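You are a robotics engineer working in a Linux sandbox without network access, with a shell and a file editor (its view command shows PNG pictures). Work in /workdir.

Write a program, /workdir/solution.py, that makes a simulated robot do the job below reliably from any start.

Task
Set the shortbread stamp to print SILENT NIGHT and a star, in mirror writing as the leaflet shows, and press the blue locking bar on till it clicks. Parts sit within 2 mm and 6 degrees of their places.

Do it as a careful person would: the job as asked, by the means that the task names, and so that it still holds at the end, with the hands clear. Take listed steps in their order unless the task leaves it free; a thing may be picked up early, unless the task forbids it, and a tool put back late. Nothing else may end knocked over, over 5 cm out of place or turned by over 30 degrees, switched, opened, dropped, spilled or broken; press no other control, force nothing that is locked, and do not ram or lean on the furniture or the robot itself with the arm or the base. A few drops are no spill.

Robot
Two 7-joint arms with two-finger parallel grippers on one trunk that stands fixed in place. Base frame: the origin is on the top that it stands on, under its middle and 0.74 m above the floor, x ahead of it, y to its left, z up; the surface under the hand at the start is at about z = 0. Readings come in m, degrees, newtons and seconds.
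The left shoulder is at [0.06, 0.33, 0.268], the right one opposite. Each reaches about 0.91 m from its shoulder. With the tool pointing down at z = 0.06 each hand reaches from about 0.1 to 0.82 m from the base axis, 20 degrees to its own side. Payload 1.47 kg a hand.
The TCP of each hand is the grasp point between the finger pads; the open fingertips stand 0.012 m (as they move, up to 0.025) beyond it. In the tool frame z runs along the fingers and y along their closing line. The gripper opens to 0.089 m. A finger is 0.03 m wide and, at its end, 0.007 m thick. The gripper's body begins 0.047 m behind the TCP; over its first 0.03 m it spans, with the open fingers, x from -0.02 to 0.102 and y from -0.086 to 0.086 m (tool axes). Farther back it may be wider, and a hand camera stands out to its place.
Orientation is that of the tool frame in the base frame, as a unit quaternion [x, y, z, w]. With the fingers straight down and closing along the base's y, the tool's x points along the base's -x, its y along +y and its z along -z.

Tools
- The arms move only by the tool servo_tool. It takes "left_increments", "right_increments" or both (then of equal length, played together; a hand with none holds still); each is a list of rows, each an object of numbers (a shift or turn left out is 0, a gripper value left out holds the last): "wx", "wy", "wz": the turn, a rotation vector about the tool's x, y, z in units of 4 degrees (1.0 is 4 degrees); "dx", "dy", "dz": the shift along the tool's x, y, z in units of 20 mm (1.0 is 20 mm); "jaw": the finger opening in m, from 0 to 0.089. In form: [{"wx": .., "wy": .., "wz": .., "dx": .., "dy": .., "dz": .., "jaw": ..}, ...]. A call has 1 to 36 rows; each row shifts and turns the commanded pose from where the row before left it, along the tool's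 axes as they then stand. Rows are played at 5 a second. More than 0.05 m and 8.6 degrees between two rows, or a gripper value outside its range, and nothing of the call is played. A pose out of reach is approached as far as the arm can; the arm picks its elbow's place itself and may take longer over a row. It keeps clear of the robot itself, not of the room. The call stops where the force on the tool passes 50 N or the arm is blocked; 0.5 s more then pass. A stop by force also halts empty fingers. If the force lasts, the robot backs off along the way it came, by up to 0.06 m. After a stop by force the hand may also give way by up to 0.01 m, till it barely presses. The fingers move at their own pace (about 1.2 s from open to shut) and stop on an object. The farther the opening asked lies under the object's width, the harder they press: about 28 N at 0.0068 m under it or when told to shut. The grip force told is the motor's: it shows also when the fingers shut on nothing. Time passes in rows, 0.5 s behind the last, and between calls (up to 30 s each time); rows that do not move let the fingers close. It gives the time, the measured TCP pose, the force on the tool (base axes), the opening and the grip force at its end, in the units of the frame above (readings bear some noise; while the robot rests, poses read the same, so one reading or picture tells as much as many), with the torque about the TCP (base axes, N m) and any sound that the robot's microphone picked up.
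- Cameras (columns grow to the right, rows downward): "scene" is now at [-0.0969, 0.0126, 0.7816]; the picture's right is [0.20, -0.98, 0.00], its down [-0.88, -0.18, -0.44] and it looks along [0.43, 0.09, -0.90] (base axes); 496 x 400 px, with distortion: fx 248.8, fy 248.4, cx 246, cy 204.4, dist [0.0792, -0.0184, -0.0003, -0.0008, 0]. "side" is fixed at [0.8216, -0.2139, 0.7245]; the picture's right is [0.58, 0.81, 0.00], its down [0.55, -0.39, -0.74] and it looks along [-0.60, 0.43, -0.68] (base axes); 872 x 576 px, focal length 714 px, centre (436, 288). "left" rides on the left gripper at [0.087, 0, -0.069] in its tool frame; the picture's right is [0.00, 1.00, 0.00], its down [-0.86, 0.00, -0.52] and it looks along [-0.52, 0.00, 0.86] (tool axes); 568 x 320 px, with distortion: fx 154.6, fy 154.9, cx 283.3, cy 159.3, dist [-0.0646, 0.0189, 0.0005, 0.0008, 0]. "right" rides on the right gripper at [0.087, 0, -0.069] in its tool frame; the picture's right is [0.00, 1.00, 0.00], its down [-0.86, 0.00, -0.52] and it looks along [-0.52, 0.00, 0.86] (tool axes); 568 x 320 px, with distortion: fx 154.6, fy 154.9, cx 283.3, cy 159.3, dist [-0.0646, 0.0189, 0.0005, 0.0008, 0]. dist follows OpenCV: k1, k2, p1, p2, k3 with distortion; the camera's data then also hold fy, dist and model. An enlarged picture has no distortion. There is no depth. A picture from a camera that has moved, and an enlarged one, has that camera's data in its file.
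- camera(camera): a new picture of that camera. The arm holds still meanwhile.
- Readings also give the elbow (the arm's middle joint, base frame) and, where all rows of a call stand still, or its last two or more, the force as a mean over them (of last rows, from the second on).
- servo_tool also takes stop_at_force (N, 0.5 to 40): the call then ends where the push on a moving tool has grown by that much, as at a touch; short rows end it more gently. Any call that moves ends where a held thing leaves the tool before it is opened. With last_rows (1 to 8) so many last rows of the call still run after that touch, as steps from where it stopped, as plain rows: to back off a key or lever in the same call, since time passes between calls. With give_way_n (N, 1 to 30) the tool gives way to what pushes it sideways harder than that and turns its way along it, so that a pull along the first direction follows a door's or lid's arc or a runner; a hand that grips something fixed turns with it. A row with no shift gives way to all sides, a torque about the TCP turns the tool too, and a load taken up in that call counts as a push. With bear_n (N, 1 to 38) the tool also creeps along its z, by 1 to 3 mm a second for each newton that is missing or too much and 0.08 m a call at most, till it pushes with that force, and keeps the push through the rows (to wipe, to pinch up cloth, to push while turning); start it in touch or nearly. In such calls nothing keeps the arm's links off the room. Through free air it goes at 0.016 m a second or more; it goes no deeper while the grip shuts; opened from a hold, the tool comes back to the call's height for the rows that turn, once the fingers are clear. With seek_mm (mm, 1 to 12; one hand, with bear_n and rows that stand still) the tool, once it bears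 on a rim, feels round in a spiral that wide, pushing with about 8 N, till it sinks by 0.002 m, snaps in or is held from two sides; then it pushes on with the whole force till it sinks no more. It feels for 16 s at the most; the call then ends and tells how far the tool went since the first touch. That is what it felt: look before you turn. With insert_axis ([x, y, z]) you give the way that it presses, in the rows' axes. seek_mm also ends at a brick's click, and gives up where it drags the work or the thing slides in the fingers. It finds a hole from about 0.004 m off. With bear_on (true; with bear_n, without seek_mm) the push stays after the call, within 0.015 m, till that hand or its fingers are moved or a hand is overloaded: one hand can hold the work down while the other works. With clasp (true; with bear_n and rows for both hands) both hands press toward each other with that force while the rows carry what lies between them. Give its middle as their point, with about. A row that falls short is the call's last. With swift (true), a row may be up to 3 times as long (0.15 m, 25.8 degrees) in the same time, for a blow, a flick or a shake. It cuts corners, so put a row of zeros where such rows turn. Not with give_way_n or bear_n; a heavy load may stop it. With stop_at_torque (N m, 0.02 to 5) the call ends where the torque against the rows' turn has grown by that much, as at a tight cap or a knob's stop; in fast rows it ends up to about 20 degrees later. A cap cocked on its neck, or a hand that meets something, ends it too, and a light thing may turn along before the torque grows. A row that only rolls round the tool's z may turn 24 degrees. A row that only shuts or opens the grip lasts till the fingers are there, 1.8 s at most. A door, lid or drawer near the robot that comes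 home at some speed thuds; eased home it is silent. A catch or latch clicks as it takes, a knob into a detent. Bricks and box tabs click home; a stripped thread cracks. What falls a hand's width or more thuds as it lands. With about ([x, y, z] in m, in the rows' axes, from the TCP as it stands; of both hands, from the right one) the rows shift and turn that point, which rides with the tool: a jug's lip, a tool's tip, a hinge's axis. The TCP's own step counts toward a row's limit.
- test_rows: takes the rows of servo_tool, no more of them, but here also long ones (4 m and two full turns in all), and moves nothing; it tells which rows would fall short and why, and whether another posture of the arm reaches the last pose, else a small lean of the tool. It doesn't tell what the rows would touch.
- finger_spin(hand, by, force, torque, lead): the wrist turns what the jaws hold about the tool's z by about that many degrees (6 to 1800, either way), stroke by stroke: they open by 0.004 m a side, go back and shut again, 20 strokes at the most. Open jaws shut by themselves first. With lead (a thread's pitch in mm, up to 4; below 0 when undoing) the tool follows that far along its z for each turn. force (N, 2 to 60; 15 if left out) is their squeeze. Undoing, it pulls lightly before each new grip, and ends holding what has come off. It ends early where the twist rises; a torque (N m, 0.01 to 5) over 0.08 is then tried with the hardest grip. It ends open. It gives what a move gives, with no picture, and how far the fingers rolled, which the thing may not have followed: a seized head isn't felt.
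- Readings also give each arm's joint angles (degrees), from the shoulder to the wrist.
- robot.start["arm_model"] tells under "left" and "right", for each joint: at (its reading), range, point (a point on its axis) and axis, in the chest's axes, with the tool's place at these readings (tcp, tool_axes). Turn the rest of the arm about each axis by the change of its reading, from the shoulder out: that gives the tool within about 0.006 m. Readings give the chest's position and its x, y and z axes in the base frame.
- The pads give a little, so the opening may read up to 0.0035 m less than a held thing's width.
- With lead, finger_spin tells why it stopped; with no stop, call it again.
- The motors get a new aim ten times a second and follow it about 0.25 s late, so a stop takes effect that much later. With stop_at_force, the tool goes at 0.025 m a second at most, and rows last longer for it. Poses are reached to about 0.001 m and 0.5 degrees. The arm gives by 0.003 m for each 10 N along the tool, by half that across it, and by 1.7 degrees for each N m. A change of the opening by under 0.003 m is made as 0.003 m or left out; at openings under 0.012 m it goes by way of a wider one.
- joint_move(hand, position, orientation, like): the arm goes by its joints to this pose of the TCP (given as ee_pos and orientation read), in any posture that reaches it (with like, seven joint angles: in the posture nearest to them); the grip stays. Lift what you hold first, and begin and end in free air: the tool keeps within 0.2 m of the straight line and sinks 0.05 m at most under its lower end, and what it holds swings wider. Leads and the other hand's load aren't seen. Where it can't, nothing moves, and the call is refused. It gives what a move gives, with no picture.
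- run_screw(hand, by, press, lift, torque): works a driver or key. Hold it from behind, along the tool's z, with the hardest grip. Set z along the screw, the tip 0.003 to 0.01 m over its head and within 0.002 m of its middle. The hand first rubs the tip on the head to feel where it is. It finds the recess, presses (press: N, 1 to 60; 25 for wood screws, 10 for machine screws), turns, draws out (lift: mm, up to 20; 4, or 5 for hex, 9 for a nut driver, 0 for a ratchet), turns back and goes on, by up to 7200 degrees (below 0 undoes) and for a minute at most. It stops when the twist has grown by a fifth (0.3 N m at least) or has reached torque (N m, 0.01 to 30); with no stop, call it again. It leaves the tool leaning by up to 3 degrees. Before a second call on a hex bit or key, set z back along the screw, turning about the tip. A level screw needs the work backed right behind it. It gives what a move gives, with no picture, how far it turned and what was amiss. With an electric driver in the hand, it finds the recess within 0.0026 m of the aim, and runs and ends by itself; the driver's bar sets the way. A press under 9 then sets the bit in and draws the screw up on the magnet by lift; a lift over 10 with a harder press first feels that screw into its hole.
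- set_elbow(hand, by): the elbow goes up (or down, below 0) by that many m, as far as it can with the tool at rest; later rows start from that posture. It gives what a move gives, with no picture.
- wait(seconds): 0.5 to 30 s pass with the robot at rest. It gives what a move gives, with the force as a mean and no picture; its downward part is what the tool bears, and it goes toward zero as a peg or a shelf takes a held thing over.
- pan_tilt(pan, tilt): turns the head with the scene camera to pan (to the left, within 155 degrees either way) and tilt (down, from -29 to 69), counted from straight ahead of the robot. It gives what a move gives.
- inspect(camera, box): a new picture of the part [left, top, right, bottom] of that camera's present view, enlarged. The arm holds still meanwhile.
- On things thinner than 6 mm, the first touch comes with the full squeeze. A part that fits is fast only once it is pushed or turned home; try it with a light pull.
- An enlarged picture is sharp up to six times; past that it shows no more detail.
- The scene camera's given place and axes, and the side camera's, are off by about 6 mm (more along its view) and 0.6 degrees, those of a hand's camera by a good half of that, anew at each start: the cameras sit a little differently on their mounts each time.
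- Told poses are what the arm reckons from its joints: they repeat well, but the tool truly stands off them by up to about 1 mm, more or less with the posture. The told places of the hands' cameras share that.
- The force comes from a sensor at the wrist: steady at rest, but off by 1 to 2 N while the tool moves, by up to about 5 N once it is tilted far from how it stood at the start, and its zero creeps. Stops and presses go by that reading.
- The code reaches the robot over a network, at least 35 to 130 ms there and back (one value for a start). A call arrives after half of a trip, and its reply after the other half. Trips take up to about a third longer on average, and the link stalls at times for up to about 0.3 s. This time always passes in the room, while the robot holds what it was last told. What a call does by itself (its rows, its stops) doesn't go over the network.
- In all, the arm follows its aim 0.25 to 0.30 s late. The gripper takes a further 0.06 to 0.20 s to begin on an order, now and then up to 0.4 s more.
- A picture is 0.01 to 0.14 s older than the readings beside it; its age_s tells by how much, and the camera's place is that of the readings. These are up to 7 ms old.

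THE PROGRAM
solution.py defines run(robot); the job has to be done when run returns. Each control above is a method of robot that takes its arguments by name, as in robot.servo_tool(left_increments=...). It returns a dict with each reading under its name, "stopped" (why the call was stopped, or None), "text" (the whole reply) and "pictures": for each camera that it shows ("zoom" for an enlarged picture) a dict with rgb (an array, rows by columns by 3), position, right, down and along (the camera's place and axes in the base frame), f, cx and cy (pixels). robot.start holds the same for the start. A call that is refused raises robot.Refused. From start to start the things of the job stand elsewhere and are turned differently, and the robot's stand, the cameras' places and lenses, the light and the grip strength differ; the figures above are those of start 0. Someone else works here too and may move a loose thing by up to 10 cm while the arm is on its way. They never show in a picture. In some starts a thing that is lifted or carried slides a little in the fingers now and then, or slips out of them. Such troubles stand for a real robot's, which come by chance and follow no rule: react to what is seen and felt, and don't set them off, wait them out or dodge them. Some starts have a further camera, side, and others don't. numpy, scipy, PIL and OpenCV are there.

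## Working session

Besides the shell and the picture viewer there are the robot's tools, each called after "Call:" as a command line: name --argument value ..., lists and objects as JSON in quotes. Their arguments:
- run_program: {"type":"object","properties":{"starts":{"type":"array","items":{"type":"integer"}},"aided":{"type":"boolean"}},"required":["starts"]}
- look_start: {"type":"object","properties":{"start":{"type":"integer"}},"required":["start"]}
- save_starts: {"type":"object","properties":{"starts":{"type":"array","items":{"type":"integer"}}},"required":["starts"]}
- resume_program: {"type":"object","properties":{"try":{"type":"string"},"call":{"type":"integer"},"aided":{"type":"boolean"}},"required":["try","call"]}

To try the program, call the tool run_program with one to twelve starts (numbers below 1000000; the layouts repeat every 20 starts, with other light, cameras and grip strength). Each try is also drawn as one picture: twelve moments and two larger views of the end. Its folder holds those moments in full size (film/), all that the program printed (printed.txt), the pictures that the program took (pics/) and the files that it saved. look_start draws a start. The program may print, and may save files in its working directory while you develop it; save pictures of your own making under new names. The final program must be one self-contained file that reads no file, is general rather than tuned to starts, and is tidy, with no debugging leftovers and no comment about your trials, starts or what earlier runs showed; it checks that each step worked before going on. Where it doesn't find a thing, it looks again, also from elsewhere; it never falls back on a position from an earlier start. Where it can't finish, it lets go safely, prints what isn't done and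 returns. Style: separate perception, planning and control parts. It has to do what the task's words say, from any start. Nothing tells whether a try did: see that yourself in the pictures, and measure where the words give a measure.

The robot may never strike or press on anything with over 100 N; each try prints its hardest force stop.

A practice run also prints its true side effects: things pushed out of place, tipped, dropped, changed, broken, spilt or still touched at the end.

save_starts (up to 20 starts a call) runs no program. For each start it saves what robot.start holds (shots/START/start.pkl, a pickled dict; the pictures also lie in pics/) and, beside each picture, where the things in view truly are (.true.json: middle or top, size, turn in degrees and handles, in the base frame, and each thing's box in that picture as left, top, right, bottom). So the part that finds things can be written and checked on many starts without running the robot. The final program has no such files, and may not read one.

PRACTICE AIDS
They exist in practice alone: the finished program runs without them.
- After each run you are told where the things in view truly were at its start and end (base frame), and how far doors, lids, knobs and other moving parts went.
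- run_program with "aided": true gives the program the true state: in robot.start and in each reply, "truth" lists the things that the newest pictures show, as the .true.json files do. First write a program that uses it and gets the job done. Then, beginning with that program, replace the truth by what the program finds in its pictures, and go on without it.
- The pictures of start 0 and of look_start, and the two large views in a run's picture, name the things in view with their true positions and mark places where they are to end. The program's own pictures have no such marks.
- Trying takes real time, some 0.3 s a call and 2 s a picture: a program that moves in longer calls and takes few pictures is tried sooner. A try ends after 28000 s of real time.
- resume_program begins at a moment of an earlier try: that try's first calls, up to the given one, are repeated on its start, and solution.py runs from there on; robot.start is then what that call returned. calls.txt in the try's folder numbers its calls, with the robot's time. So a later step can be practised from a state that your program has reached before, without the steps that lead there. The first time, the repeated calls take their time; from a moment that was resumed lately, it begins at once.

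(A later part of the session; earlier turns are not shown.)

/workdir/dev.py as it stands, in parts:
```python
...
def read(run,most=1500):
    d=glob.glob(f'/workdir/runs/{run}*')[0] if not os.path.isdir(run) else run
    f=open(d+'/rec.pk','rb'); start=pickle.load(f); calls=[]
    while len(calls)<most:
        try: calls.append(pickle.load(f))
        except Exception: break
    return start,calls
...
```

```bash
cd /workdir; cat src/h_looking.py; cat t_prop.py; cat mklog.py; cat cache.py
```

```text
# =============================================================================
# Control: looking round
# =============================================================================

FARTHEST_ACROSS = -0.04


class Scout:
    """Moves the hand cameras about and keeps the scene up to date."""

    def __init__(self, cell):
        self.cell, self.scene = cell, cell.scene
        self.side_steps = itertools.cycle((0.09, 0.05, 0.115))

    def survey(self):
        """Finds everything on the table anew, each time from other places."""
        scene, aside, stations = self.scene, next(self.side_steps), []
        if not any(arm.parked for arm in self.cell.arms):
            self.cell.park_both()
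        arms = sorted(self.cell.arms, key=lambda arm: arm.parked)
        if scene.plate is None or not self.review():
            self.search_plate(arms)
            if scene.filled and not self.review():
                raise Trouble("the plate could not be made out")
        for arm in arms:
            if not arm.calibrated:
                self.calibrate(arm)
            stations.append(self.overview(arm, aside))
        board = find_board(stations)
        if board is None:
            raise Trouble("the board was not found")
        scene.board, scene.leaflet = board, find_leaflet(stations, board)
        scene.bar = find_bar(stations, scene)
        scene.tiles, doubtful, scene.clutter = find_tiles(stations, scene)
        doubtful.sort(key=lambda spot: self.cell.effort(arms[1], spot))
        scene.clutter += clutter_at([spot for spot in doubtful if not self.examine(spot)], scene)

    def search_plate(self, arms):
        for out, arm in itertools.product((FARTHEST_ACROSS, 0.2), arms):
            if self.cell.travel(arm, overview_points(out * arm.side, arm.side), SETTING_GRIPS[0].opening):
                fit = find_plate(arm.cover(work_area(out * arm.side, arm.side), 2.8), self.scene.filled, ROUGHLY_LEVEL)
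                if fit:
                    self.scene.plate = levelled(fit.pose, PLATE_TOP)
                    return
        raise Trouble("the stamp plate was not found")

    def calibrate(self, arm):
        """Learns how the hand camera sits and which colour cast it has, from four views of the plate."""
        middle, sightings = self.scene.plate[:3, 3], []
        for yaw, pitch in ((-90, 0), (180, 20), (90, -5), (0, 15)):
            goals = [viewpoint(middle, 0.24, yaw * arm.side + turn, pitch, 15) for turn in (0, 20, -20, 40, -40)]
            if self.cell.travel(arm, goals):
                view = arm.snap(middle, 2.2)
                fit = find_plate([view], self.scene.filled, FREE)
                if fit:
                    sightings.append((view.told, inverse(view.pose) @ fit.pose))
                    white = white_of(view, fit.pose)
        if len(sightings) >= 3:
            error, plate, spread = fit_mount(sightings, self.scene.plate)
            if spread < 0.8 * MM:
                arm.mount_error, arm.white, arm.calibrated, self.scene.plate = error, white, True, plate
                return
        self.scene.plate = None
        raise Trouble(f"the {arm.name} camera could not be set by the plate")

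    def overview(self, arm, aside):
        """Pictures of this arm's half of the board, from one place."""
        middle = self.scene.board.poses[0] if len(self.scene.board.poses) else self.scene.plate
        y = arm.side * max(arm.side * middle[1, 3] + aside, FARTHEST_ACROSS)
        if not self.cell.travel(arm, overview_points(y, arm.side), SETTING_GRIPS[0].opening):
            raise Trouble(f"the {arm.name} arm found no place to look from")
        return arm.cover(work_area(y, arm.side), 4.3)

    def visit(self, point, goals):
        """The arm that has gone to one of these viewpoints of a point, or None."""
        return next((arm for arm in self.cell.arms_for(point) if self.cell.travel(arm, goals(arm))), None)

    def examine(self, spot):
        """Takes close looks at a spot and adds the tile that is there to the scene; False if there is none."""
        scene, views, tile = self.scene, [], None
        while tile is None and len(views) < 3:
            arm = self.visit(spot, lambda arm: close_viewpoints(spot, arm.yaw, views))
            if arm:
                views.append(arm.snap(spot, 5, scene.board))
            if arm and len(views) == 1:
                tile = upright_tile(views, foot_under(spot, views[0], scene.level_under(spot)), 0.75)
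            elif views:
                tile = study_tile(views, spot, scene)
            if not arm:
                break
        if tile and not is_near(tile.middle, [other.middle for other in scene.tiles], 0.015):
            scene.tiles.append(tile)
        return tile is not None

    def review(self):
        """Keeps as filled only the slots whose tiles are seen to sit right; False if the plate is gone."""
        scene, seated = self.scene, set()
        for side in (-90, 90):
            middle, yaw = scene.plate[:3, 3], heading_of(scene.plate) + side
            arm = self.visit(middle, lambda arm: (viewpoint(middle, 0.23, yaw + turn, -5, 22)
                                                  for turn in (0, 20, -20, 40, -40)))
            if arm:
                views = arm.cover(Boxes.spanning(block(180, 110, 0, 17)).at(scene.plate).corners(), 3.6)
                fit = track_plate(views, scene.plate, scene.filled) or find_plate(views, scene.filled)
                if fit is None:
                    return False
                scene.plate = levelled(fit.pose, PLATE_TOP)
                seated |= {slot for slot in scene.filled - seated
                           if is_seated(views, fit.pose, slot) and reads_right(views, fit.pose, slot)}
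                if seated == scene.filled:
                    break
        scene.filled = seated
        return True
import dev; dev.load(); from dev import *
import cache
TRUE={'026_start301':[(0.219,0.009,0.036),(0.242,-0.023,0.036)],'026_start312':[(0.269,0.064,0.04)],'026_start317':[(0.189,0.024,0.048)]}
mode=sys.argv[1]
for run in sys.argv[2:]:
    L=cache.logged(run,('study_tile',)); ims=[]; labs=[]
    for n,k,a,o in L:
        views,spot,scene=a
        if (mode=='plate')!=scene.is_on_plate(spot): continue
        if mode=='off' and o is not None: continue
        if scene.is_on_plate(spot):
            spot=np.append(spot[:2],PLATE_TOP+0.016)
            for v in views: v.blockers=v.blockers+scene.stamp()
        t=time.process_time(); r=study_tile(views,spot,scene)
        D=lambda o:'None' if o is None else f'{o.letter} {np.round(o.middle*1e3,1)} t{tilt_of(o.pose):.0f} low {TILE_SOLID.at(o.pose).lowest()*1e3:.1f}'
        print(run[-3:],k,len(views),np.round(spot[:2]*1e3),'old',D(o),'| new',D(r),'%.1fs'%(time.process_time()-t),flush=True)
        if r is not None: ims+=[draw(v,BLANK_TILE,r.pose) for v in views[-2:]]; labs+=[k,k]
    if ims: sheet(ims[:24],f'pics/p{run[-3:]}.png',4,0.7,labs[:24])
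import sys, dev; dev.load(); import cache
for r in sys.argv[1:]: cache.logged(r,())
import pickle, os, sys, importlib.util
spec=importlib.util.spec_from_file_location('tr','/workdir/trace.py'); tr=importlib.util.module_from_spec(spec); spec.loader.exec_module(tr)
import dev, numpy as np
def convert(x):
    """Rebuilds an object of a replayed run with the classes of the present source."""
    n=type(x).__name__
    if n in('View','Boxes','Scene','Tile','Shape','Outline','Fit','Grip','Room','Chain'):
        y=object.__new__(getattr(dev,n)); y.__dict__.update({k:convert(v) for k,v in vars(x).items()}); return y
    if n=='Slot': return dev.Slot(x.row,x.column)
    if isinstance(x,(list,tuple,set)): return type(x)(convert(v) for v in x)
    return x
def logged(run,names=None):
    f=f'/workdir/runs/{run}/log.pk'
    if not os.path.exists(f):
        import contextlib
        with open(f'/workdir/runs/{run}/trace.txt','w') as fo, contextlib.redirect_stdout(fo): ns,LOG,job,r=tr.replay(run,True,quiet=('direct_move',))
        pass; memo={}
        def conv(x):
            n=type(x).__name__
            if n=='View':
                if id(x) not in memo: y=object.__new__(dev.View); y.__dict__.update(vars(x)); y.blockers=convert(x.blockers); y.smooth=None; y.rgb=x.rgb.astype('f2'); memo[id(x)]=y
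                return memo[id(x)]
            if isinstance(x,(list,tuple)): return type(x)(conv(v) for v in x)
            return convert(x)
        pickle.dump([(n,k,conv(a),conv(o)) for n,k,a,o in LOG if n not in('swing_to','_go','reaches','feel_toward','feel_in','turning_move','direct_move')],open(f,'wb'))
    L=[e for e in pickle.load(open(f,'rb')) if names is None or e[0] in names]
    def fix(x):
        if type(x).__name__=='View':
            if x.smooth is None: x.rgb=x.rgb.astype('f4'); x.smooth=dev.cv2.GaussianBlur(x.rgb,(0,0),0.8)
        elif isinstance(x,(list,tuple)):
            for v in x: fix(v)
    for e in L: fix(e[2])
    return L
def maps(stations,s,spots=()):
    D=dev; ims=[]
    for V in stations:
        P=D.table_map(V,0.022); im=np.clip(P.rgb*P.seen[...,None],0,255).astype('u1')
        for B,c in ((s.leaflet,(255,0,0)),(s.board,(255,255,0)),(s.clutter,(255,0,255)),(D.ROBOT_FEET,(0,0,255))):
            cs=D.cv2.findContours(P.covered_by(B).astype('u1'),D.cv2.RETR_LIST,D.cv2.CHAIN_APPROX_NONE)[0]; D.cv2.drawContours(im,cs,-1,c,1)
        for p in spots: D.cv2.circle(im,tuple(int(v) for v in (p[:2]-P.pose[:2,3])/1e-3+P.middle),20,(0,255,255),1)
        im=im.transpose(1,0,2)[::-1,::-1]; cols=np.flatnonzero(im.any(axis=(0,2))); ims.append(im)
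    return ims

def truth(start):
    import json,glob
    T={}
    for f in glob.glob(f'/workdir/shots/{start%20}/pics/*.true.json'):
        j=json.load(open(f))
        for t in (j if isinstance(j,list) else j['things']):
            p=t['centre']
            if 'tile' in t['name']: T[(t['name'],round(p[0],2),round(p[1],2))]=(t['name'].replace('letter ','').replace(' tile','').replace('star','*').upper(),np.array(p))
    return list(T.values())
```

```bash
cd /workdir; cat trace.py; cat src/c_parts.py | sed -n 120,267p
```

```text
"""trace.py RUN [from to]: replays a run with its own solution.py and logs the steps; keeps perception calls in LOG."""
import sys,glob,functools,pickle,time
import numpy as np
import dev
def replay(run,verbose=True,span=(0,1e9),quiet=()):
    d=glob.glob(f'/workdir/runs/{run}')[0]
    ns={'__name__':'sol'}; import types; m=types.ModuleType('sol'); sys.modules['sol']=m; ns=m.__dict__
    exec(compile(open(d+'/solution.py').read(),'sol.py','exec'),ns)
    r=dev.Replay(d); LOG=[]; lines=[]
    def now():
        for k in range(r.k-1,-1,-1):
            x=r.calls[k][2]
            if isinstance(x,dict) and 'time_s' in x: return x['time_s']
        return 0
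    def say(*a):
        if verbose and span[0]<=r.k<=span[1] and a[0] not in quiet: print(f'{r.k:3d} {now():4.0f}s',*a)
    def P(T): return '(%.0f %.0f %.1f | h%.0f t%.0f)'%(*T[:3,3]*1e3,ns['heading_of'](T),ns['tilt_of'](T))
    def H(T): return '(%.0f %.0f %.0f | y%.0f r%.0f p%.0f)'%(*T[:3,3]*1e3,*ns['hand_angles'](T))
    def rel(A,B): D=np.linalg.inv(A)@B; return np.round(np.r_[D[:3,3]*1e3,ns['rotvec'](D)],1)
    import copy
    def hook(name,show,owner=None):
        o=ns[owner] if owner else None; f=getattr(o,name) if o else ns[name]
        static=o is not None and isinstance(o.__dict__[name],staticmethod)
        def g(*a,**k):
            a0=[copy.copy(x) if type(x).__name__ in('Tile','Scene') else x for x in a]
            for x in a0:
                if type(x).__name__=='Scene': x.tiles=list(x.tiles); x.filled=set(x.filled)
            a0=[set(x) if isinstance(x,set) else x for x in a0]
            try: out=f(*a,**k)
            except ns['Trouble'] as e: raise
            LOG.append((name,r.k,a0,out))
            s=show(a0,out)
            if s is not None: say(name,s)
            return out
        if o: setattr(o,name,staticmethod(g) if static else g)
        else: ns[name]=g
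    F=lambda f:'None' if f is None else 's%.2f n%d'%(f.support,f.samples)
    hook('track_tile',lambda a,o:f'{a[1].letter} {P(a[1].pose)} {"None" if o is None else rel(a[1].pose,o)[[0,1,5]]}')
    hook('track_held',lambda a,o:'None' if o is None else f'{rel(a[3],o)}')
    hook('track_plate',lambda a,o:f'{F(o)} {rel(a[1],o.pose)[[0,1,5]] if o else ""}' if o is None or o.support<0.85 or np.abs(rel(a[1],o.pose)[:2]).max()>1.5 else None)
    hook('track_bar',lambda a,o:f'{F(o)} {P(a[1])} {rel(a[1],o.pose) if o else ""}')
    hook('is_seated',lambda a,o:None if o else f'{a[2].letter} NO')
    hook('study_tile',lambda a,o:f'{np.round(a[1]*1e3)} -> '+('None' if o is None else f'{o.letter} {P(o.pose)}'))
    hook('upright_tile',lambda a,o:None)
    hook('find_tiles',lambda a,o:f'{"".join(sorted(t.letter for t in o[0]))} doubtful {[tuple(int(v) for v in s[:2]*1e3) for s in o[1]]} clutter {len(o[2].poses)}')
    hook('find_bar',lambda a,o:'None' if o is None else P(o))
    hook('fit_mount',lambda a,o:f'n{len(a[0])} rms {o[2]*1e3:.2f}')
    hook('turning_move',lambda a,o:f'{a[1].letter} {P(a[1].pose)} '+('None' if o is None else f'pick {H(a[1].pose@o[0].tool)} w{o[0].width*1e3:.0f} down {H(o[1])} tile {P(o[1]@np.linalg.inv(o[0].tool))}'))
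    hook('direct_move',lambda a,o:None if o else f'{P(a[2])} None')
    hook('feel_toward',lambda a,o:f'{a[0].name[0]} short {o*1e3:.1f} {(a[0].link.readings["stopped"] or "")[:22]}' if o>0.0028 else None,'Arm')
    hook('feel_in',lambda a,o:f'{a[0].name[0]} {o} {np.round((a[0].pose[:3,3]-a[1][:3,3])*1e3,1)} gap {a[0].gap*1e3:.1f}','Handler')
    hook('_go',lambda a,o:None if o else f'{a[1].name} FAILED from {H(a[1].aim)} j7 {a[1].joints[6]:.0f}'+(f' to {H(a[2][0])}' if isinstance(a[2],list) else ''),'Cell')
    hook('reaches',lambda a,o:None if o else f'{a[0].name[0]} NO to {H(a[1])} '+a[0].link.readings['text'][:int(__import__("os").environ.get("TXT",0))],'Arm')
    hook('swing_to',lambda a,o:(None if np.abs(a[0].joints-a[2]).max()<15 else f'{a[0].name[0]} other posture {np.round(a[0].joints-a[2])}') if o else f'{a[0].name[0]} REFUSED from {H(a[0].aim)} to {H(a[1])}','Arm')
    ns['print']=lambda *a:say('>>>',*a)
    job=None
    try: ns.get('_plain_run',ns['run'])(r)
    except dev.Diverged as e: print('diverged',e)
    return ns,LOG,job,r
if __name__=='__main__':
    import os
    replay(sys.argv[1],True,tuple(map(int,sys.argv[2:4])) or (0,1e9),os.environ.get('Q','').split(','))

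    mask = np.zeros((401, 401), np.uint8)
    if letter == "*":
        angle, radius = np.arange(16) * np.pi / 8, np.tile([7.4, 4.0], 8)
        points = np.column_stack([radius * np.cos(angle), radius * np.sin(angle)])
        return cv2.fillPoly(mask, [pixels(points)], 255, shift=4)
    return cv2.polylines(mask, [pixels(line) for line in STROKES[letter]], False, 255, 44, shift=4)


def letter_outline(letter):
    mask = letter_mask(letter)
    contours = cv2.findContours(mask, cv2.RETR_LIST, cv2.CHAIN_APPROX_NONE)[0]
    columns, rows = np.concatenate([contour[::14, 0] for contour in contours]).T
    down, right = np.gradient(cv2.GaussianBlur(mask.astype(np.float32), (0, 0), 3))
    ones = np.ones(len(rows))
    points = np.column_stack([(columns - 200) / 20 * MM, (rows - 200) / 20 * MM, LETTER_LEVEL * ones])
    outward = -unit(np.column_stack([right[rows, columns], down[rows, columns], 0 * ones]))
    return Outline(points, np.outer(ones, Z), outward, ones > 0, LETTER_CAP * ones)


LETTER_OUTLINES = {letter: letter_outline(letter) for letter in LETTERS}
TILE_SHAPES = {None: BLANK_TILE, **{letter: Shape(BLANK_TILE.outline + outline, BLANK_TILE.solid)
                                    for letter, outline in LETTER_OUTLINES.items()}}


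@dataclass(frozen=True)
class Slot:
    """A pocket of the plate. The plate's y axis points to its red stripe, beside the top row."""
    row: int
    column: int

    @property
    def letter(self):
        return LINES[self.row][::-1][self.column]

    @property
    def mouth(self):
        return np.array([(self.column - 2.5) * POCKET_PITCH, (1 - 2 * self.row) * ROW_OFFSET, 0])

    @property
    def seat(self):
        """The pose of a seated tile in the plate's axes."""
        return frame(self.mouth - POCKET_DEPTH * Z)

    @property
    def seats(self):
        """Every pose in which the tile prints right."""
        return [self.seat, self.seat @ turned(Z, 180)][:1 + (self.letter in HALF_TURN_ALIKE)]


SLOTS = [Slot(row, column) for row in range(2) for column in range(6)]
PEGS = [side * PEG_OFFSET * X for side in (-1, 1)]
STRIPE, STRIPE_MIDDLE = block(173.9, 5.85, 0, 0), 0.056 * Y
PLATE_BODY = block(189.9, 123.9, -15, 0)
PLATE_SOLID = Boxes.spanning(PLATE_BODY, *[block(7, 7, 0, PEG_HEIGHT / MM) + peg for peg in PEGS])


def plate_shape(filled=()):
    """The plate with the rims of its open pockets; the tiles in the others only hide things."""
    edges = [rim(PLATE_BODY, 1, 4 * MM, trim=7 * MM),
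             rim(STRIPE + STRIPE_MIDDLE, 1, 3 * MM, dark=True)]
    edges += [rim(block(22.9, 24.85, 0, 0) + slot.mouth, 1, 3 * MM, dark=True)
              for slot in SLOTS if slot not in filled]
    return Shape(joined(edges), joined([PLATE_SOLID] + [TILE_SOLID.at(slot.seat) for slot in filled]))


BLADE, HANDLE = block(163.8, 50.8, 0, 3.7), block(79.5, 11.5, 3.7, 13.4)
BAR = stepped(BLADE, HANDLE, 3 * MM, 0.4 * MM, trim=4 * MM)
BLADE_TOP = rim(BLADE, 1, MM, relief=0.4 * MM, trim=4 * MM)
BAR.outline += joined([BLADE_TOP[BLADE_TOP.side[:, 0] != 0]]
                      + [rim(block(7.9, 7.9, 3.7, 3.7) + peg, 1, MM, dark=True) for peg in PEGS])
BAR_SEATS = [frame((FLANGE[1, 2] - POCKET_DEPTH) * Z) @ turned(Z, turn) for turn in (0, 180)]


@dataclass(eq=False)
class Tile:
    """A loose tile: the pose of the middle of its foot, and its letter if that can be seen."""
    pose: np.ndarray
    letter: str = None

    @property
    def middle(self):
        return apply(self.pose, TILE_MIDDLE)

    @property
    def upright(self):
        return tilt_of(self.pose) < 1


TABLE = Boxes.spanning(((-1, -1, -0.1), (1, 1, 0)))
OVERHEAD_SHELF = Boxes.spanning(((0.455, -1, 0.615), (1, 1, 1.3)))
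BACK_OF_THE_TABLE = Boxes.spanning(((0.65, -1, 0), (1, 1, 1.3)))
LEAFLET_LEAN, LEAFLET_LENGTH = 24.0, 0.30


def leaflet_box(offset=0.445, slope=0.0, low=-0.7, high=0.7):
    """The leaning leaflet whose foot is on the line x = offset + slope * y; by default, all that it may take up."""
    pose = frame((offset, 0, 0)) @ turned(Z, -np.degrees(np.arctan(slope))) @ turned(Y, LEAFLET_LEAN)
    return Boxes.spanning(((0, low, 0), (0.1, high, LEAFLET_LENGTH))).at(pose)


@dataclass
class Scene:
    """What is known about the things on the table."""
    plate: np.ndarray = None
    bar: np.ndarray = None
    board: Boxes = field(default_factory=Boxes.spanning)
    leaflet: Boxes = field(default_factory=leaflet_box)
    clutter: Boxes = field(default_factory=Boxes.spanning)
    tiles: list = field(default_factory=list)
    filled: set = field(default_factory=set)
    locked: bool = False

    def open_slots(self):
        return [slot for slot in SLOTS if slot not in self.filled]

    def is_clear(self, slot, but):
        """Whether no other loose tile lies in the way of this slot."""
        shaft = Boxes.spanning(block(24, 26, 0, 45)).at(self.plate @ slot.seat)
        return all(shaft.gap_to(TILE_SOLID.at(tile.pose)) > 0 for tile in self.tiles if tile is not but)

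    def stamp(self):
        return plate_shape(self.filled).solid.at(self.plate)

    def standing(self, but=None):
        """All that stands on the table or the board, but for one tile or the bar."""
        solids = [OVERHEAD_SHELF, BACK_OF_THE_TABLE, self.leaflet, self.clutter]
        solids += [TILE_SOLID.at(tile.pose) for tile in self.tiles if tile is not but]
        solids += [] if self.plate is None else [self.stamp()]
        solids += [] if self.bar is None or self.bar is but else [BAR.solid.at(self.bar)]
        return joined(solids)

    def solids(self, but=None):
        return TABLE + self.board + self.standing(but)

    def level_under(self, point):
        """The height of the surface that bears a thing whose middle is at this point."""
        for solid, top in ((Boxes.spanning(PLATE_BODY).at(self.plate), PLATE_TOP), (self.board, BOARD_TOP)):
            if solid.distance_to(np.array([[*point[:2], top]]))[0] < 1.5 * MM:
                return top
        return 0.0

    def is_on_plate(self, point):
        return self.level_under(point) == PLATE_TOP

    def is_set_at(self, point):
        """Whether a tile that is set has its middle at about this point."""
        return is_near(point, [apply(self.plate @ slot.seat, TILE_MIDDLE) for slot in self.filled], 0.012)
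```

```bash
cd /workdir; cat src/j_job.py src/i_handling.py
```

```text
# =============================================================================
# The job
# =============================================================================

MOST_FRUITLESS_ROUNDS, MOST_FRUITLESS_STEPS = 7, 12


class Job:
    """Sets the top row, then the bottom row, then locks the bar; after any trouble it looks round anew."""

    def __init__(self, robot):
        self.cell = Cell(robot)
        self.scene, self.scout, self.handler = self.cell.scene, Scout(self.cell), Handler(self.cell)

    def run(self):
        most_filled = fruitless = 0
        while not self.scene.locked and fruitless < MOST_FRUITLESS_ROUNDS:
            try:
                self.handler.recover()
                self.scout.survey()
                self.work()
            except Trouble as trouble:
                print(f"Trouble: {trouble}.")
                fruitless = 0 if len(self.scene.filled) > most_filled else fruitless + 1
                most_filled = max(most_filled, len(self.scene.filled))
        try:
            self.handler.let_go()
        except Trouble as trouble:
            print(f"The arms are not parked: {trouble}.")
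        self.report()

    def report(self):
        if self.scene.locked:
            print("The stamp is set and its bar has clicked home.")
        else:
            letters = " ".join(slot.letter for slot in self.scene.open_slots()) or "none"
            print(f"Not done: the bar is not locked. Tiles that are not set: {letters}.")

    def work(self):
        fruitless = 0
        while not self.scene.locked:
            slots = self.scene.open_slots()
            row = [slot for slot in slots if slot.row == slots[0].row]
            if not ((self.set_a_tile(row) or self.turn_a_tile(row)) if slots else self.lock_the_bar()):
                self.cell.avoided.clear()
                raise Trouble(f"no way was found to set {' '.join(s.letter for s in row) or 'the bar'}")
            fruitless = fruitless + 1 if self.scene.open_slots() == slots else 0
            if fruitless > MOST_FRUITLESS_STEPS:
                raise Trouble("the work is not getting on")

    def by_effort(self, tiles):
        """Every pairing of an arm and a tile, the handiest first."""
        pairs = itertools.product(self.cell.arms, tiles)
        return sorted(pairs, key=lambda pair: self.cell.effort(pair[0], pair[1].middle))

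    def set_a_tile(self, row):
        """Takes one standing tile straight to its slot in this row, if any can go that way."""
        scene = self.scene
        for arm, tile in self.by_effort([tile for tile in scene.tiles if tile.upright]):
            room = self.cell.room(arm, scene.solids(but=tile))
            for slot in row:
                if slot.letter == tile.letter and scene.is_clear(slot, but=tile):
                    move = direct_move(room, arm.aim, tile.pose, SETTING_GRIPS, scene.plate, slot.seats)
                    if move:
                        if self.handler.take_tile(arm, tile, move[0]):
                            self.handler.set_tile(arm, slot, move[1])
                        return True
        return False

    def turn_a_tile(self, row):
        """Stands up, turns or shifts one tile so that this row can go on."""
        for plan, tiles in itertools.product((turning_move, freeing_move), tiles_to_turn(self.scene, row)):
            for arm, tile in self.by_effort(tiles):
                rooms = {each: self.cell.room(each, self.scene.solids(but=tile)) for each in self.cell.arms}
                next_holds = setting_holds(rooms.values(), self.scene, tile)
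                move = plan(rooms[arm], tile, free_spots(self.scene, tile), next_holds)
                if move:
                    grip, down = move
                    if self.handler.take_tile(arm, tile, grip):
                        self.handler.put_down(arm, down)
                        if not self.scout.examine(apply(down @ inverse(grip.tool), TILE_MIDDLE)):
                            raise Trouble("a tile is not where it was put down")
                    return True
        return False

    def lock_the_bar(self):
        scene = self.scene
        if not self.scout.review() or scene.open_slots():
            raise Trouble("the tiles are not all seen to sit right")
        if scene.bar is None:
            raise Trouble("the bar was not found")
        for arm in self.cell.arms_for(scene.bar[:3, 3]):
            room = self.cell.room(arm, scene.solids(but=scene.bar))
            move = direct_move(room, arm.aim, scene.bar, BAR_GRIPS, scene.plate, BAR_SEATS)
            if move:
                if self.handler.take_bar(arm, move[0]):
                    self.handler.press_bar(arm, move[1])
                return True
        return False


def run(robot):
    Job(robot).run()


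# =============================================================================
# Control: taking, setting down and pressing
# =============================================================================

SEATED_WITHIN = 2.3 * MM
SEARCH_RADII = np.array([0.7, 1.2, 1.8, 2.4]) * MM
PRESS_FORCES = (12, 17, 22, 27, 32)


class Handler:
    """Works the tiles and the bar with the fingers."""

    def __init__(self, cell):
        self.cell, self.scene = cell, cell.scene

    def hover_over(self, arm, pose, opening):
        """Goes to the hover of a tool pose; False if an empty hand can't, so that it is planned anew."""
        if self.cell.travel(arm, [hover(pose, opening, arm.load_boxes)], None if arm.load else opening):
            return True
        self.cell.avoided.append(pose)
        if arm.load:
            raise Trouble(f"the {arm.name} arm found no way for its load")
        return False

    def take_tile(self, arm, tile, grip):
        """Looks at a tile once more and picks it up; False if the grip must be planned again."""
        if not self.hover_over(arm, tile.pose @ grip.tool, grip.opening):
            return False
        found = track_tile(arm.snap(tile.middle, 5, self.scene.board), tile)
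        if found is None:
            raise Trouble("a tile is not where it was")
        planned, tile.pose = tile.pose, found
        if not self.still_fits(arm, planned, tile.pose, grip, self.scene.solids(but=tile)):
            return False
        self.grasp(arm, TILE_SHAPES[tile.letter], tile.pose, grip)
        self.scene.tiles.remove(tile)
        return True

    def take_bar(self, arm, grip):
        """Looks at the bar once more and picks it up; False if the grip must be planned again."""
        planned = self.scene.bar
        if not self.hover_over(arm, planned @ grip.tool, grip.opening):
            return False
        fit = track_bar(arm.snap(planned[:3, 3], 1.6), planned)
        if fit is None:
            raise Trouble("the bar is not where it was")
        self.scene.bar = fit.pose
        if not self.still_fits(arm, planned, fit.pose, grip, self.scene.solids(but=fit.pose)):
            return False
        self.grasp(arm, BAR, fit.pose, grip)
        self.scene.bar = None
        return True

    def still_fits(self, arm, planned, found, grip, things):
        """Whether the grip that was planned also suits the part as it is found."""
        pose = found @ grip.tool
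        if distance(planned, found) > 4 * MM or angle_between(planned, found) > 8:
            return False
        if self.cell.room(arm, things).lets_in(pose, grip.opening) and arm.reaches(pose):
            return True
        self.cell.avoided.append(pose)
        return False

    def grasp(self, arm, shape, part, grip):
        pose = part @ grip.tool
        if arm.approach(backed(pose, 0.018)) and arm.feel_toward(pose, 5 * MM, 5) < 2.5 * MM:
            arm.set_jaw(0)
            if abs(arm.gap - grip.width) < grip.play:
                held = inverse(grip.tool)
                held[[0, 2], 3] = (inverse(arm.pose) @ part)[[0, 2], 3]
                arm.load = Load(shape, held, grip, pose)
                arm.move(raised(pose, arm.gap, arm.load_boxes))
                return
            arm.set_jaw(grip.opening)
        self.cell.avoided.append(pose)
        raise Trouble("the fingers did not get hold of the part")

    def release(self, arm):
        opening, arm.load = arm.load.grip.opening, None
        arm.set_jaw(opening)
        self.withdraw(arm)

    @staticmethod
    def withdraw(arm):
        """Draws the hand out along the fingers and up to travel height."""
        if distance(raised(arm.aim, arm.gap, arm.load_boxes), arm.aim) > 2 * MM:
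            out = backed(arm.aim, 0.018)
            arm.follow(sweep(arm.aim, out, 0.009) + sweep(out, hover(arm.aim, arm.gap, arm.load_boxes), 0.02))

    def put_down(self, arm, pose):
        """Lowers the load to this tool pose, or till it touches, and lets it go."""
        self.hover_over(arm, pose, arm.load.grip.opening)
        if arm.approach(backed(pose, 0.018)):
            arm.feel_toward(shifted(pose, -MM * Z), 2.5 * MM, 3)
        self.release(arm)

    def sight_plate(self, view):
        """The plate's pose as this close view shows it."""
        fit = track_plate([view], self.scene.plate, self.scene.filled)
        if fit is None:
            raise Trouble("the plate is not where it was")
        self.scene.plate = levelled(fit.pose, PLATE_TOP)
        return fit.pose

    def insert(self, arm, seat, depth, zoom):
        """Brings the load over its seat in the plate, measures both there, and feels it in."""
        scene, load = self.scene, arm.load
        self.hover_over(arm, scene.plate @ seat @ inverse(load.held), load.grip.opening)
        for _ in range(3):
            if not arm.holding:
                raise Trouble("the part has slipped out of the fingers")
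            held = track_held(arm.snap_load(zoom), load.shape, arm.pose, load.held)
            load.held = load.held if held is None else held
            goal = self.sight_plate(arm.snap(apply(scene.plate, 0.6 * seat[:3, 3]), 2.2)) @ seat @ inverse(load.held)
            if self.feel_in(arm, goal, depth):
                return
            self.withdraw(arm)
        raise Trouble("the part would not go into its place")

    @staticmethod
    def feel_in(arm, goal, depth):
        """Lowers the load gently; if it lands on a rim, circles under a light push till it drops in."""
        def height():
            return arm.pose[2, 3] - goal[2, 3]

        if not all(arm.approach(shifted(goal, (depth + above) * Z)) for above in (8 * MM, 2.5 * MM)):
            return False
        arm.feel_toward(shifted(goal, -1.5 * MM * Z), MM, 2)
        for radius in SEARCH_RADII:
            if not (arm.holding and SEATED_WITHIN < height() < depth + SEATED_WITHIN):
                break
            centre = shifted(goal, height() * Z)
            angles = np.linspace(0, 2 * np.pi, 11) + radius / MM * 3
            ring = [shifted(centre, radius * np.array([np.cos(a), np.sin(a), 0])) for a in angles]
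            arm.play([centre, *ring, centre, centre], bear_n=2.5)
        return arm.holding and height() <= SEATED_WITHIN

    def set_tile(self, arm, slot, seat):
        self.insert(arm, seat, POCKET_DEPTH, 6)
        self.scene.filled.add(slot)
        self.release(arm)
        view = arm.snap(apply(self.scene.plate, 0.7 * slot.mouth), 2.5)
        if not is_seated([view], self.sight_plate(view), slot):
            raise Trouble(f"tile {slot.letter} is not seen to sit in its pocket")

    def press_bar(self, arm, seat):
        """Sets the bar on its pegs and presses, harder and harder, till it clicks."""
        self.insert(arm, seat, PEG_HEIGHT, 1.5)
        for force in PRESS_FORCES:
            arm.play([arm.aim] * 12, bear_n=force)
            if self.cell.link.heard_click():
                self.scene.locked = True
                self.release(arm)
                return
        raise Trouble("the bar did not click")

    def recover(self):
        """Brings the hands clear, and puts a part that is still held back where it was taken."""
        for arm in self.cell.arms:
            if not arm.holding:
                arm.load = None
            self.withdraw(arm)
            if arm.load:
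                self.put_down(arm, arm.load.origin)

    def let_go(self):
        """Sets a part that is still held down on whatever is under it, and parks the arms."""
        for arm in self.cell.arms:
            if arm.holding:
                arm.feel_toward(shifted(arm.aim, -arm.load_boxes.at(arm.aim).lowest() * Z), 5 * MM, 3)
                self.release(arm)
            arm.load = None
            self.withdraw(arm)
        self.cell.park_both()
```

```bash
cd /workdir; rm -f runs/026_start312/log.pk; python3 - <<'E'
s=open('cache.py').read()
s=s.replace("for n,k,a,o in LOG if n not in('swing_to','_go','reaches','feel_toward','feel_in','turning_move','direct_move')]","for n,k,a,o in LOG if n in os.environ.get('KEEP','study_tile').split(',')]")
open('cache.py','w').write(s)
E
(python3 mklog.py 026_start312 > /tmp/l1.txt 2>&1; python3 mklog.py 026_start317 > /tmp/l2.txt 2>&1; echo done >> /tmp/l2.txt) &
sleep 2; cat src/d_perception.py
```

```text
# =============================================================================
# Perception: pictures and model fitting
# =============================================================================

PIXEL_CENTRE = 0.5


class View:
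    """An undistorted picture with its camera's pose."""

    def __init__(self, picture, mount_error=np.eye(4), white=1.0):
        self.rgb = (picture["rgb"] / white).astype(np.float32)
        self.f = float(picture["f"])
        self.centre = np.array([picture["cx"], picture["cy"]], float) - PIXEL_CENTRE
        axes = Rotation.from_matrix(np.column_stack([picture[k] for k in ("right", "down", "along")]))
        self.told = frame(picture["position"], axes.as_rotvec(degrees=True))
        self.pose = self.told @ mount_error
        self.smooth = cv2.GaussianBlur(self.rgb, (0, 0), 0.8)
        self.blockers = NO_BOXES

    @property
    def eye(self):
        return self.pose[:3, 3]

    def shifted(self, by):
        view = copy.copy(self)
        view.pose = shifted(self.pose, by)
        return view

    def project(self, points):
        seen = (points - self.eye) @ self.pose[:3, :3]
        return self.centre + self.f * seen[..., :2] / np.maximum(seen[..., 2:], 1e-6)

    def depth_in(self, pixels):
        """How far pixels lie inside the picture's border."""
        return np.minimum(pixels, np.array(self.rgb.shape[1::-1]) - 1 - pixels).min(axis=-1)

    def sample(self, pixels):
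        return cv2.remap(self.smooth, pixels.astype(np.float32), None, cv2.INTER_LINEAR,
                         borderMode=cv2.BORDER_REPLICATE)

    def scale_at(self, point):
        """Pixels per metre at this point of the room."""
        return self.f / ((point - self.eye) @ self.pose[:3, 2])


def slide_to_level(eye, points, level):
    """Where the lines from the eye through the points meet a level plane."""
    rays = points - eye
    return eye + rays * (level - eye[2]) / np.minimum(rays[..., 2:], -1e-3)


class Patch:
    """A rectangle in the x-y plane of a pose, redrawn from pictures taken at one place."""

    def __init__(self, views, pose, half_sizes, step):
        self.pose, self.step, self.eye = pose, step, views[0].eye
        self.middle = np.round(np.array(half_sizes) / step).astype(int)
        x, y = np.meshgrid(*(np.arange(-n, n + 1) * step for n in self.middle))
        self.points = apply(pose, np.dstack([x, y, 0 * x]))
        self.rgb = np.zeros(self.points.shape, np.float32)
        deepest = np.full(x.shape, -np.inf)
        for view in views:
            pixels = view.project(self.points)
            depth = view.depth_in(pixels)
            self.rgb[depth > deepest] = view.sample(pixels)[depth > deepest]
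            deepest = np.maximum(deepest, depth)
        self.seen = deepest >= 0

    def point_at(self, pixel):
        return apply(self.pose, [*(np.asarray(pixel) - self.middle) * self.step, 0])

    def covered_by(self, boxes):
        """The mask of the pixels that these boxes cover."""
        mask, local = np.zeros(self.seen.shape, np.uint8), inverse(self.pose)
        for corners in apply(local, boxes.corners()).reshape(-1, 8, 3):
            pixels = slide_to_level(apply(local, self.eye), corners, 0)[:, :2] / self.step + self.middle
            cv2.fillConvexPoly(mask, cv2.convexHull(np.round(pixels).astype(np.int32)), 1)
        return mask > 0

    def tints(self):
        """Green over red and blue over red, as logarithms."""
        red, green, blue = np.log(cv2.GaussianBlur(self.rgb, (0, 0), 0.8) + 6).transpose(2, 0, 1)
        return green - red, blue - red


def visible_edges(view, shape, pose):
    """The edge samples that a view shows: outline, room points, pixels and picture normals."""
    outline, eye = shape.outline, apply(inverse(pose), view.eye)
    sight = unit(eye - outline.points)
    on_top, on_side = (sight * outline.top).sum(1), (sight * outline.side).sum(1)
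    tangent, bisector = np.cross(outline.top, outline.side), outline.top + outline.side
    across = unit(np.cross(tangent, sight))
    across *= np.sign((across * np.where(outline.dark[:, None], outline.side, bisector)).sum(1))[:, None]
    crest = np.where(((on_top > 0) & (on_side > 0))[:, None], unit(bisector), across)
    shift = np.where(outline.dark[:, None], -outline.top * (on_side > 0)[:, None], crest - bisector)
    local = outline.points + outline.relief[:, None] * shift
    points = apply(pose, local)
    pixels = view.project(points)
    keep = np.where(outline.dark, on_top > 0.2, np.maximum(on_top, on_side) > 0) & (view.depth_in(pixels) >= 2)
    keep &= ~shape.solid.grown(-0.15 * MM).hide(eye, outline.points) & ~view.blockers.hide(view.eye, points)
    points, pixels = points[keep], pixels[keep]
    ahead = unit(view.project(points + MM * tangent[keep] @ pose[:3, :3].T) - pixels)
    normals = np.column_stack([-ahead[:, 1], ahead[:, 0]])
    outward = view.project(points + MM * across[keep] @ pose[:3, :3].T) - pixels
    return outline[keep], points, pixels, normals * np.sign((normals * outward).sum(1))[:, None]


def nearest_steps(view, pixels, normals, dark, reach):
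    """For each sample, the offset in pixels of the nearest clear step in colour, and its clearness."""
    along = np.arange(-np.ceil(reach) - 2, np.ceil(reach) + 2.5, 0.5)
    line = pixels[:, None] + along[:, None] * normals[:, None]
    beside = 1.5 * normals[:, None, ::-1] * (1, -1)
    profile = (view.sample(line - beside) + view.sample(line) + view.sample(line + beside)) / 3
    slope = (profile[:, 2:] - profile[:, :-2]) / (profile.mean(axis=(1, 2))[:, None, None] + 25)
    strength = np.where(dark[:, None], slope.mean(axis=2), np.sqrt((slope ** 2).mean(axis=2)))
    before, here, after = strength[:, :-2], strength[:, 1:-1], strength[:, 2:]
    along = along[2:-2]
    merit = np.where((here >= before) & (here > after) & (here > 0), here, 0) * np.exp(-2 * (along / reach) ** 2)
    best = (np.arange(len(pixels)), merit.argmax(axis=1))
    bend = np.minimum(before[best] - 2 * here[best] + after[best], -1e-9)
    offset = along[best[1]] + 0.25 * np.clip((before[best] - after[best]) / bend, -1, 1)
    peak = np.where(merit[best] > 0, here[best], 0)
    return offset, peak ** 2 / (peak ** 2 + 0.02 ** 2)


@dataclass
class Fit:
    """A fitted pose, the share of its visible edges that the pictures confirm, and their number."""
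    pose: np.ndarray
    support: float
    samples: int

    @property
    def merit(self):
        return (self.support - 0.35) * self.samples


FREE = (1, 1, 1, 90, 90, 90)
RESTING = (1, 1, 1e-6, 1e-3, 1e-3, 90)
AS_SEEN = (1, 1, MM, 0.3, 0.3, 90)
ROUGHLY_LEVEL = (1, 1, 4 * MM, 0.6, 0.6, 90)
SLIPPED = (MM, MM, 1e-6, 1e-3, 1e-3, 1e-3)
NEARLY_KNOWN = (0.3 * MM, 0.3 * MM, 0.5 * MM, 0.5, 0.5, 0.5)


def best_fit(fits):
    return max(fits, key=lambda fit: fit.merit, default=None)


def fit_outline(views, shape, pose, reach, give=RESTING, axes=np.eye(3)):
    """Moves a part's pose till its outline lies on the edges in the pictures.

    reach is how far off (m) the edges may be at first; give is how far the pose may be
    expected to be off, in m along and in degrees about the given axes.
    """
    stiffness = np.append(1 / np.concatenate([give[:3], np.radians(give[3:])]) ** 2, 1 / 0.5 ** 2)
    total, support, samples = np.zeros(7), 0.0, 0
    for narrowing in (1, 1, 0.7, 0.5, 0.35, 0.25, 0.15, 0.1, 0.1):
        rows, misses, weights, confirmed = [], [], [], []
        for view in views:
            seen, points, pixels, normals = visible_edges(view, shape, pose)
            if not len(points):
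                continue
            scale = view.scale_at(pose[:3, 3])
            width = max(2.0, reach * narrowing * scale)
            offset, clear = nearest_steps(view, pixels, normals, seen.dark, width)
            offset = offset - total[6] * seen.dark
            ray = (points - view.eye) @ view.pose[:3, :3]
            pull = np.column_stack([normals, -(normals * ray[:, :2]).sum(1) / ray[:, 2]])
            pull = (pull * view.f / ray[:, 2:]) @ view.pose[:3, :3].T
            rows.append(np.column_stack([pull @ axes, np.cross(points - pose[:3, 3], pull) @ axes, seen.dark]))
            misses.append(offset)
            weights.append(clear / (1 + (offset / (0.35 * width)) ** 2) ** 2 / (0.6 * width) ** 2)
            confirmed.append(clear * np.exp(-0.5 * (offset / max(1.0, 0.3 * MM * scale)) ** 2))
        if not rows:
            break
        rows, misses, weights, confirmed = map(np.concatenate, (rows, misses, weights, confirmed))
        step = np.linalg.solve(rows.T @ (weights[:, None] * rows) + np.diag(stiffness),
                               rows.T @ (weights * misses) - stiffness * total)
        total += step
        pose = frame(pose[:3, 3] + axes @ step[:3], np.degrees(axes @ step[3:6])) @ shifted(pose, -pose[:3, 3])
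        support, samples = float(confirmed.mean()), len(confirmed)
    return Fit(pose, support, samples)


def fit_mount(sightings, plate):
    """The camera's error on its mount and the plate's pose, from sightings of the plate.

    Each sighting is the told camera pose and the plate's pose in the camera's axes.
    """
    probes = np.array([slot.mouth for slot in SLOTS])

    def unpack(p):
        return frame(p[:3] * MM, p[3:6]), frame([*p[6:8] * MM, 0]) @ plate @ turned(Z, p[8])

    def misses(p):
        error, pose = unpack(p)
        return np.concatenate([apply(told @ error @ seen, probes) - apply(pose, probes)
                               for told, seen in sightings]).ravel() / MM

    solution = least_squares(lambda p: np.append(misses(p), 0.02 * p[:6]), np.zeros(9),
                             loss="soft_l1", f_scale=0.5).x
    return *unpack(solution), np.sqrt(np.mean(misses(solution) ** 2)) * MM
```

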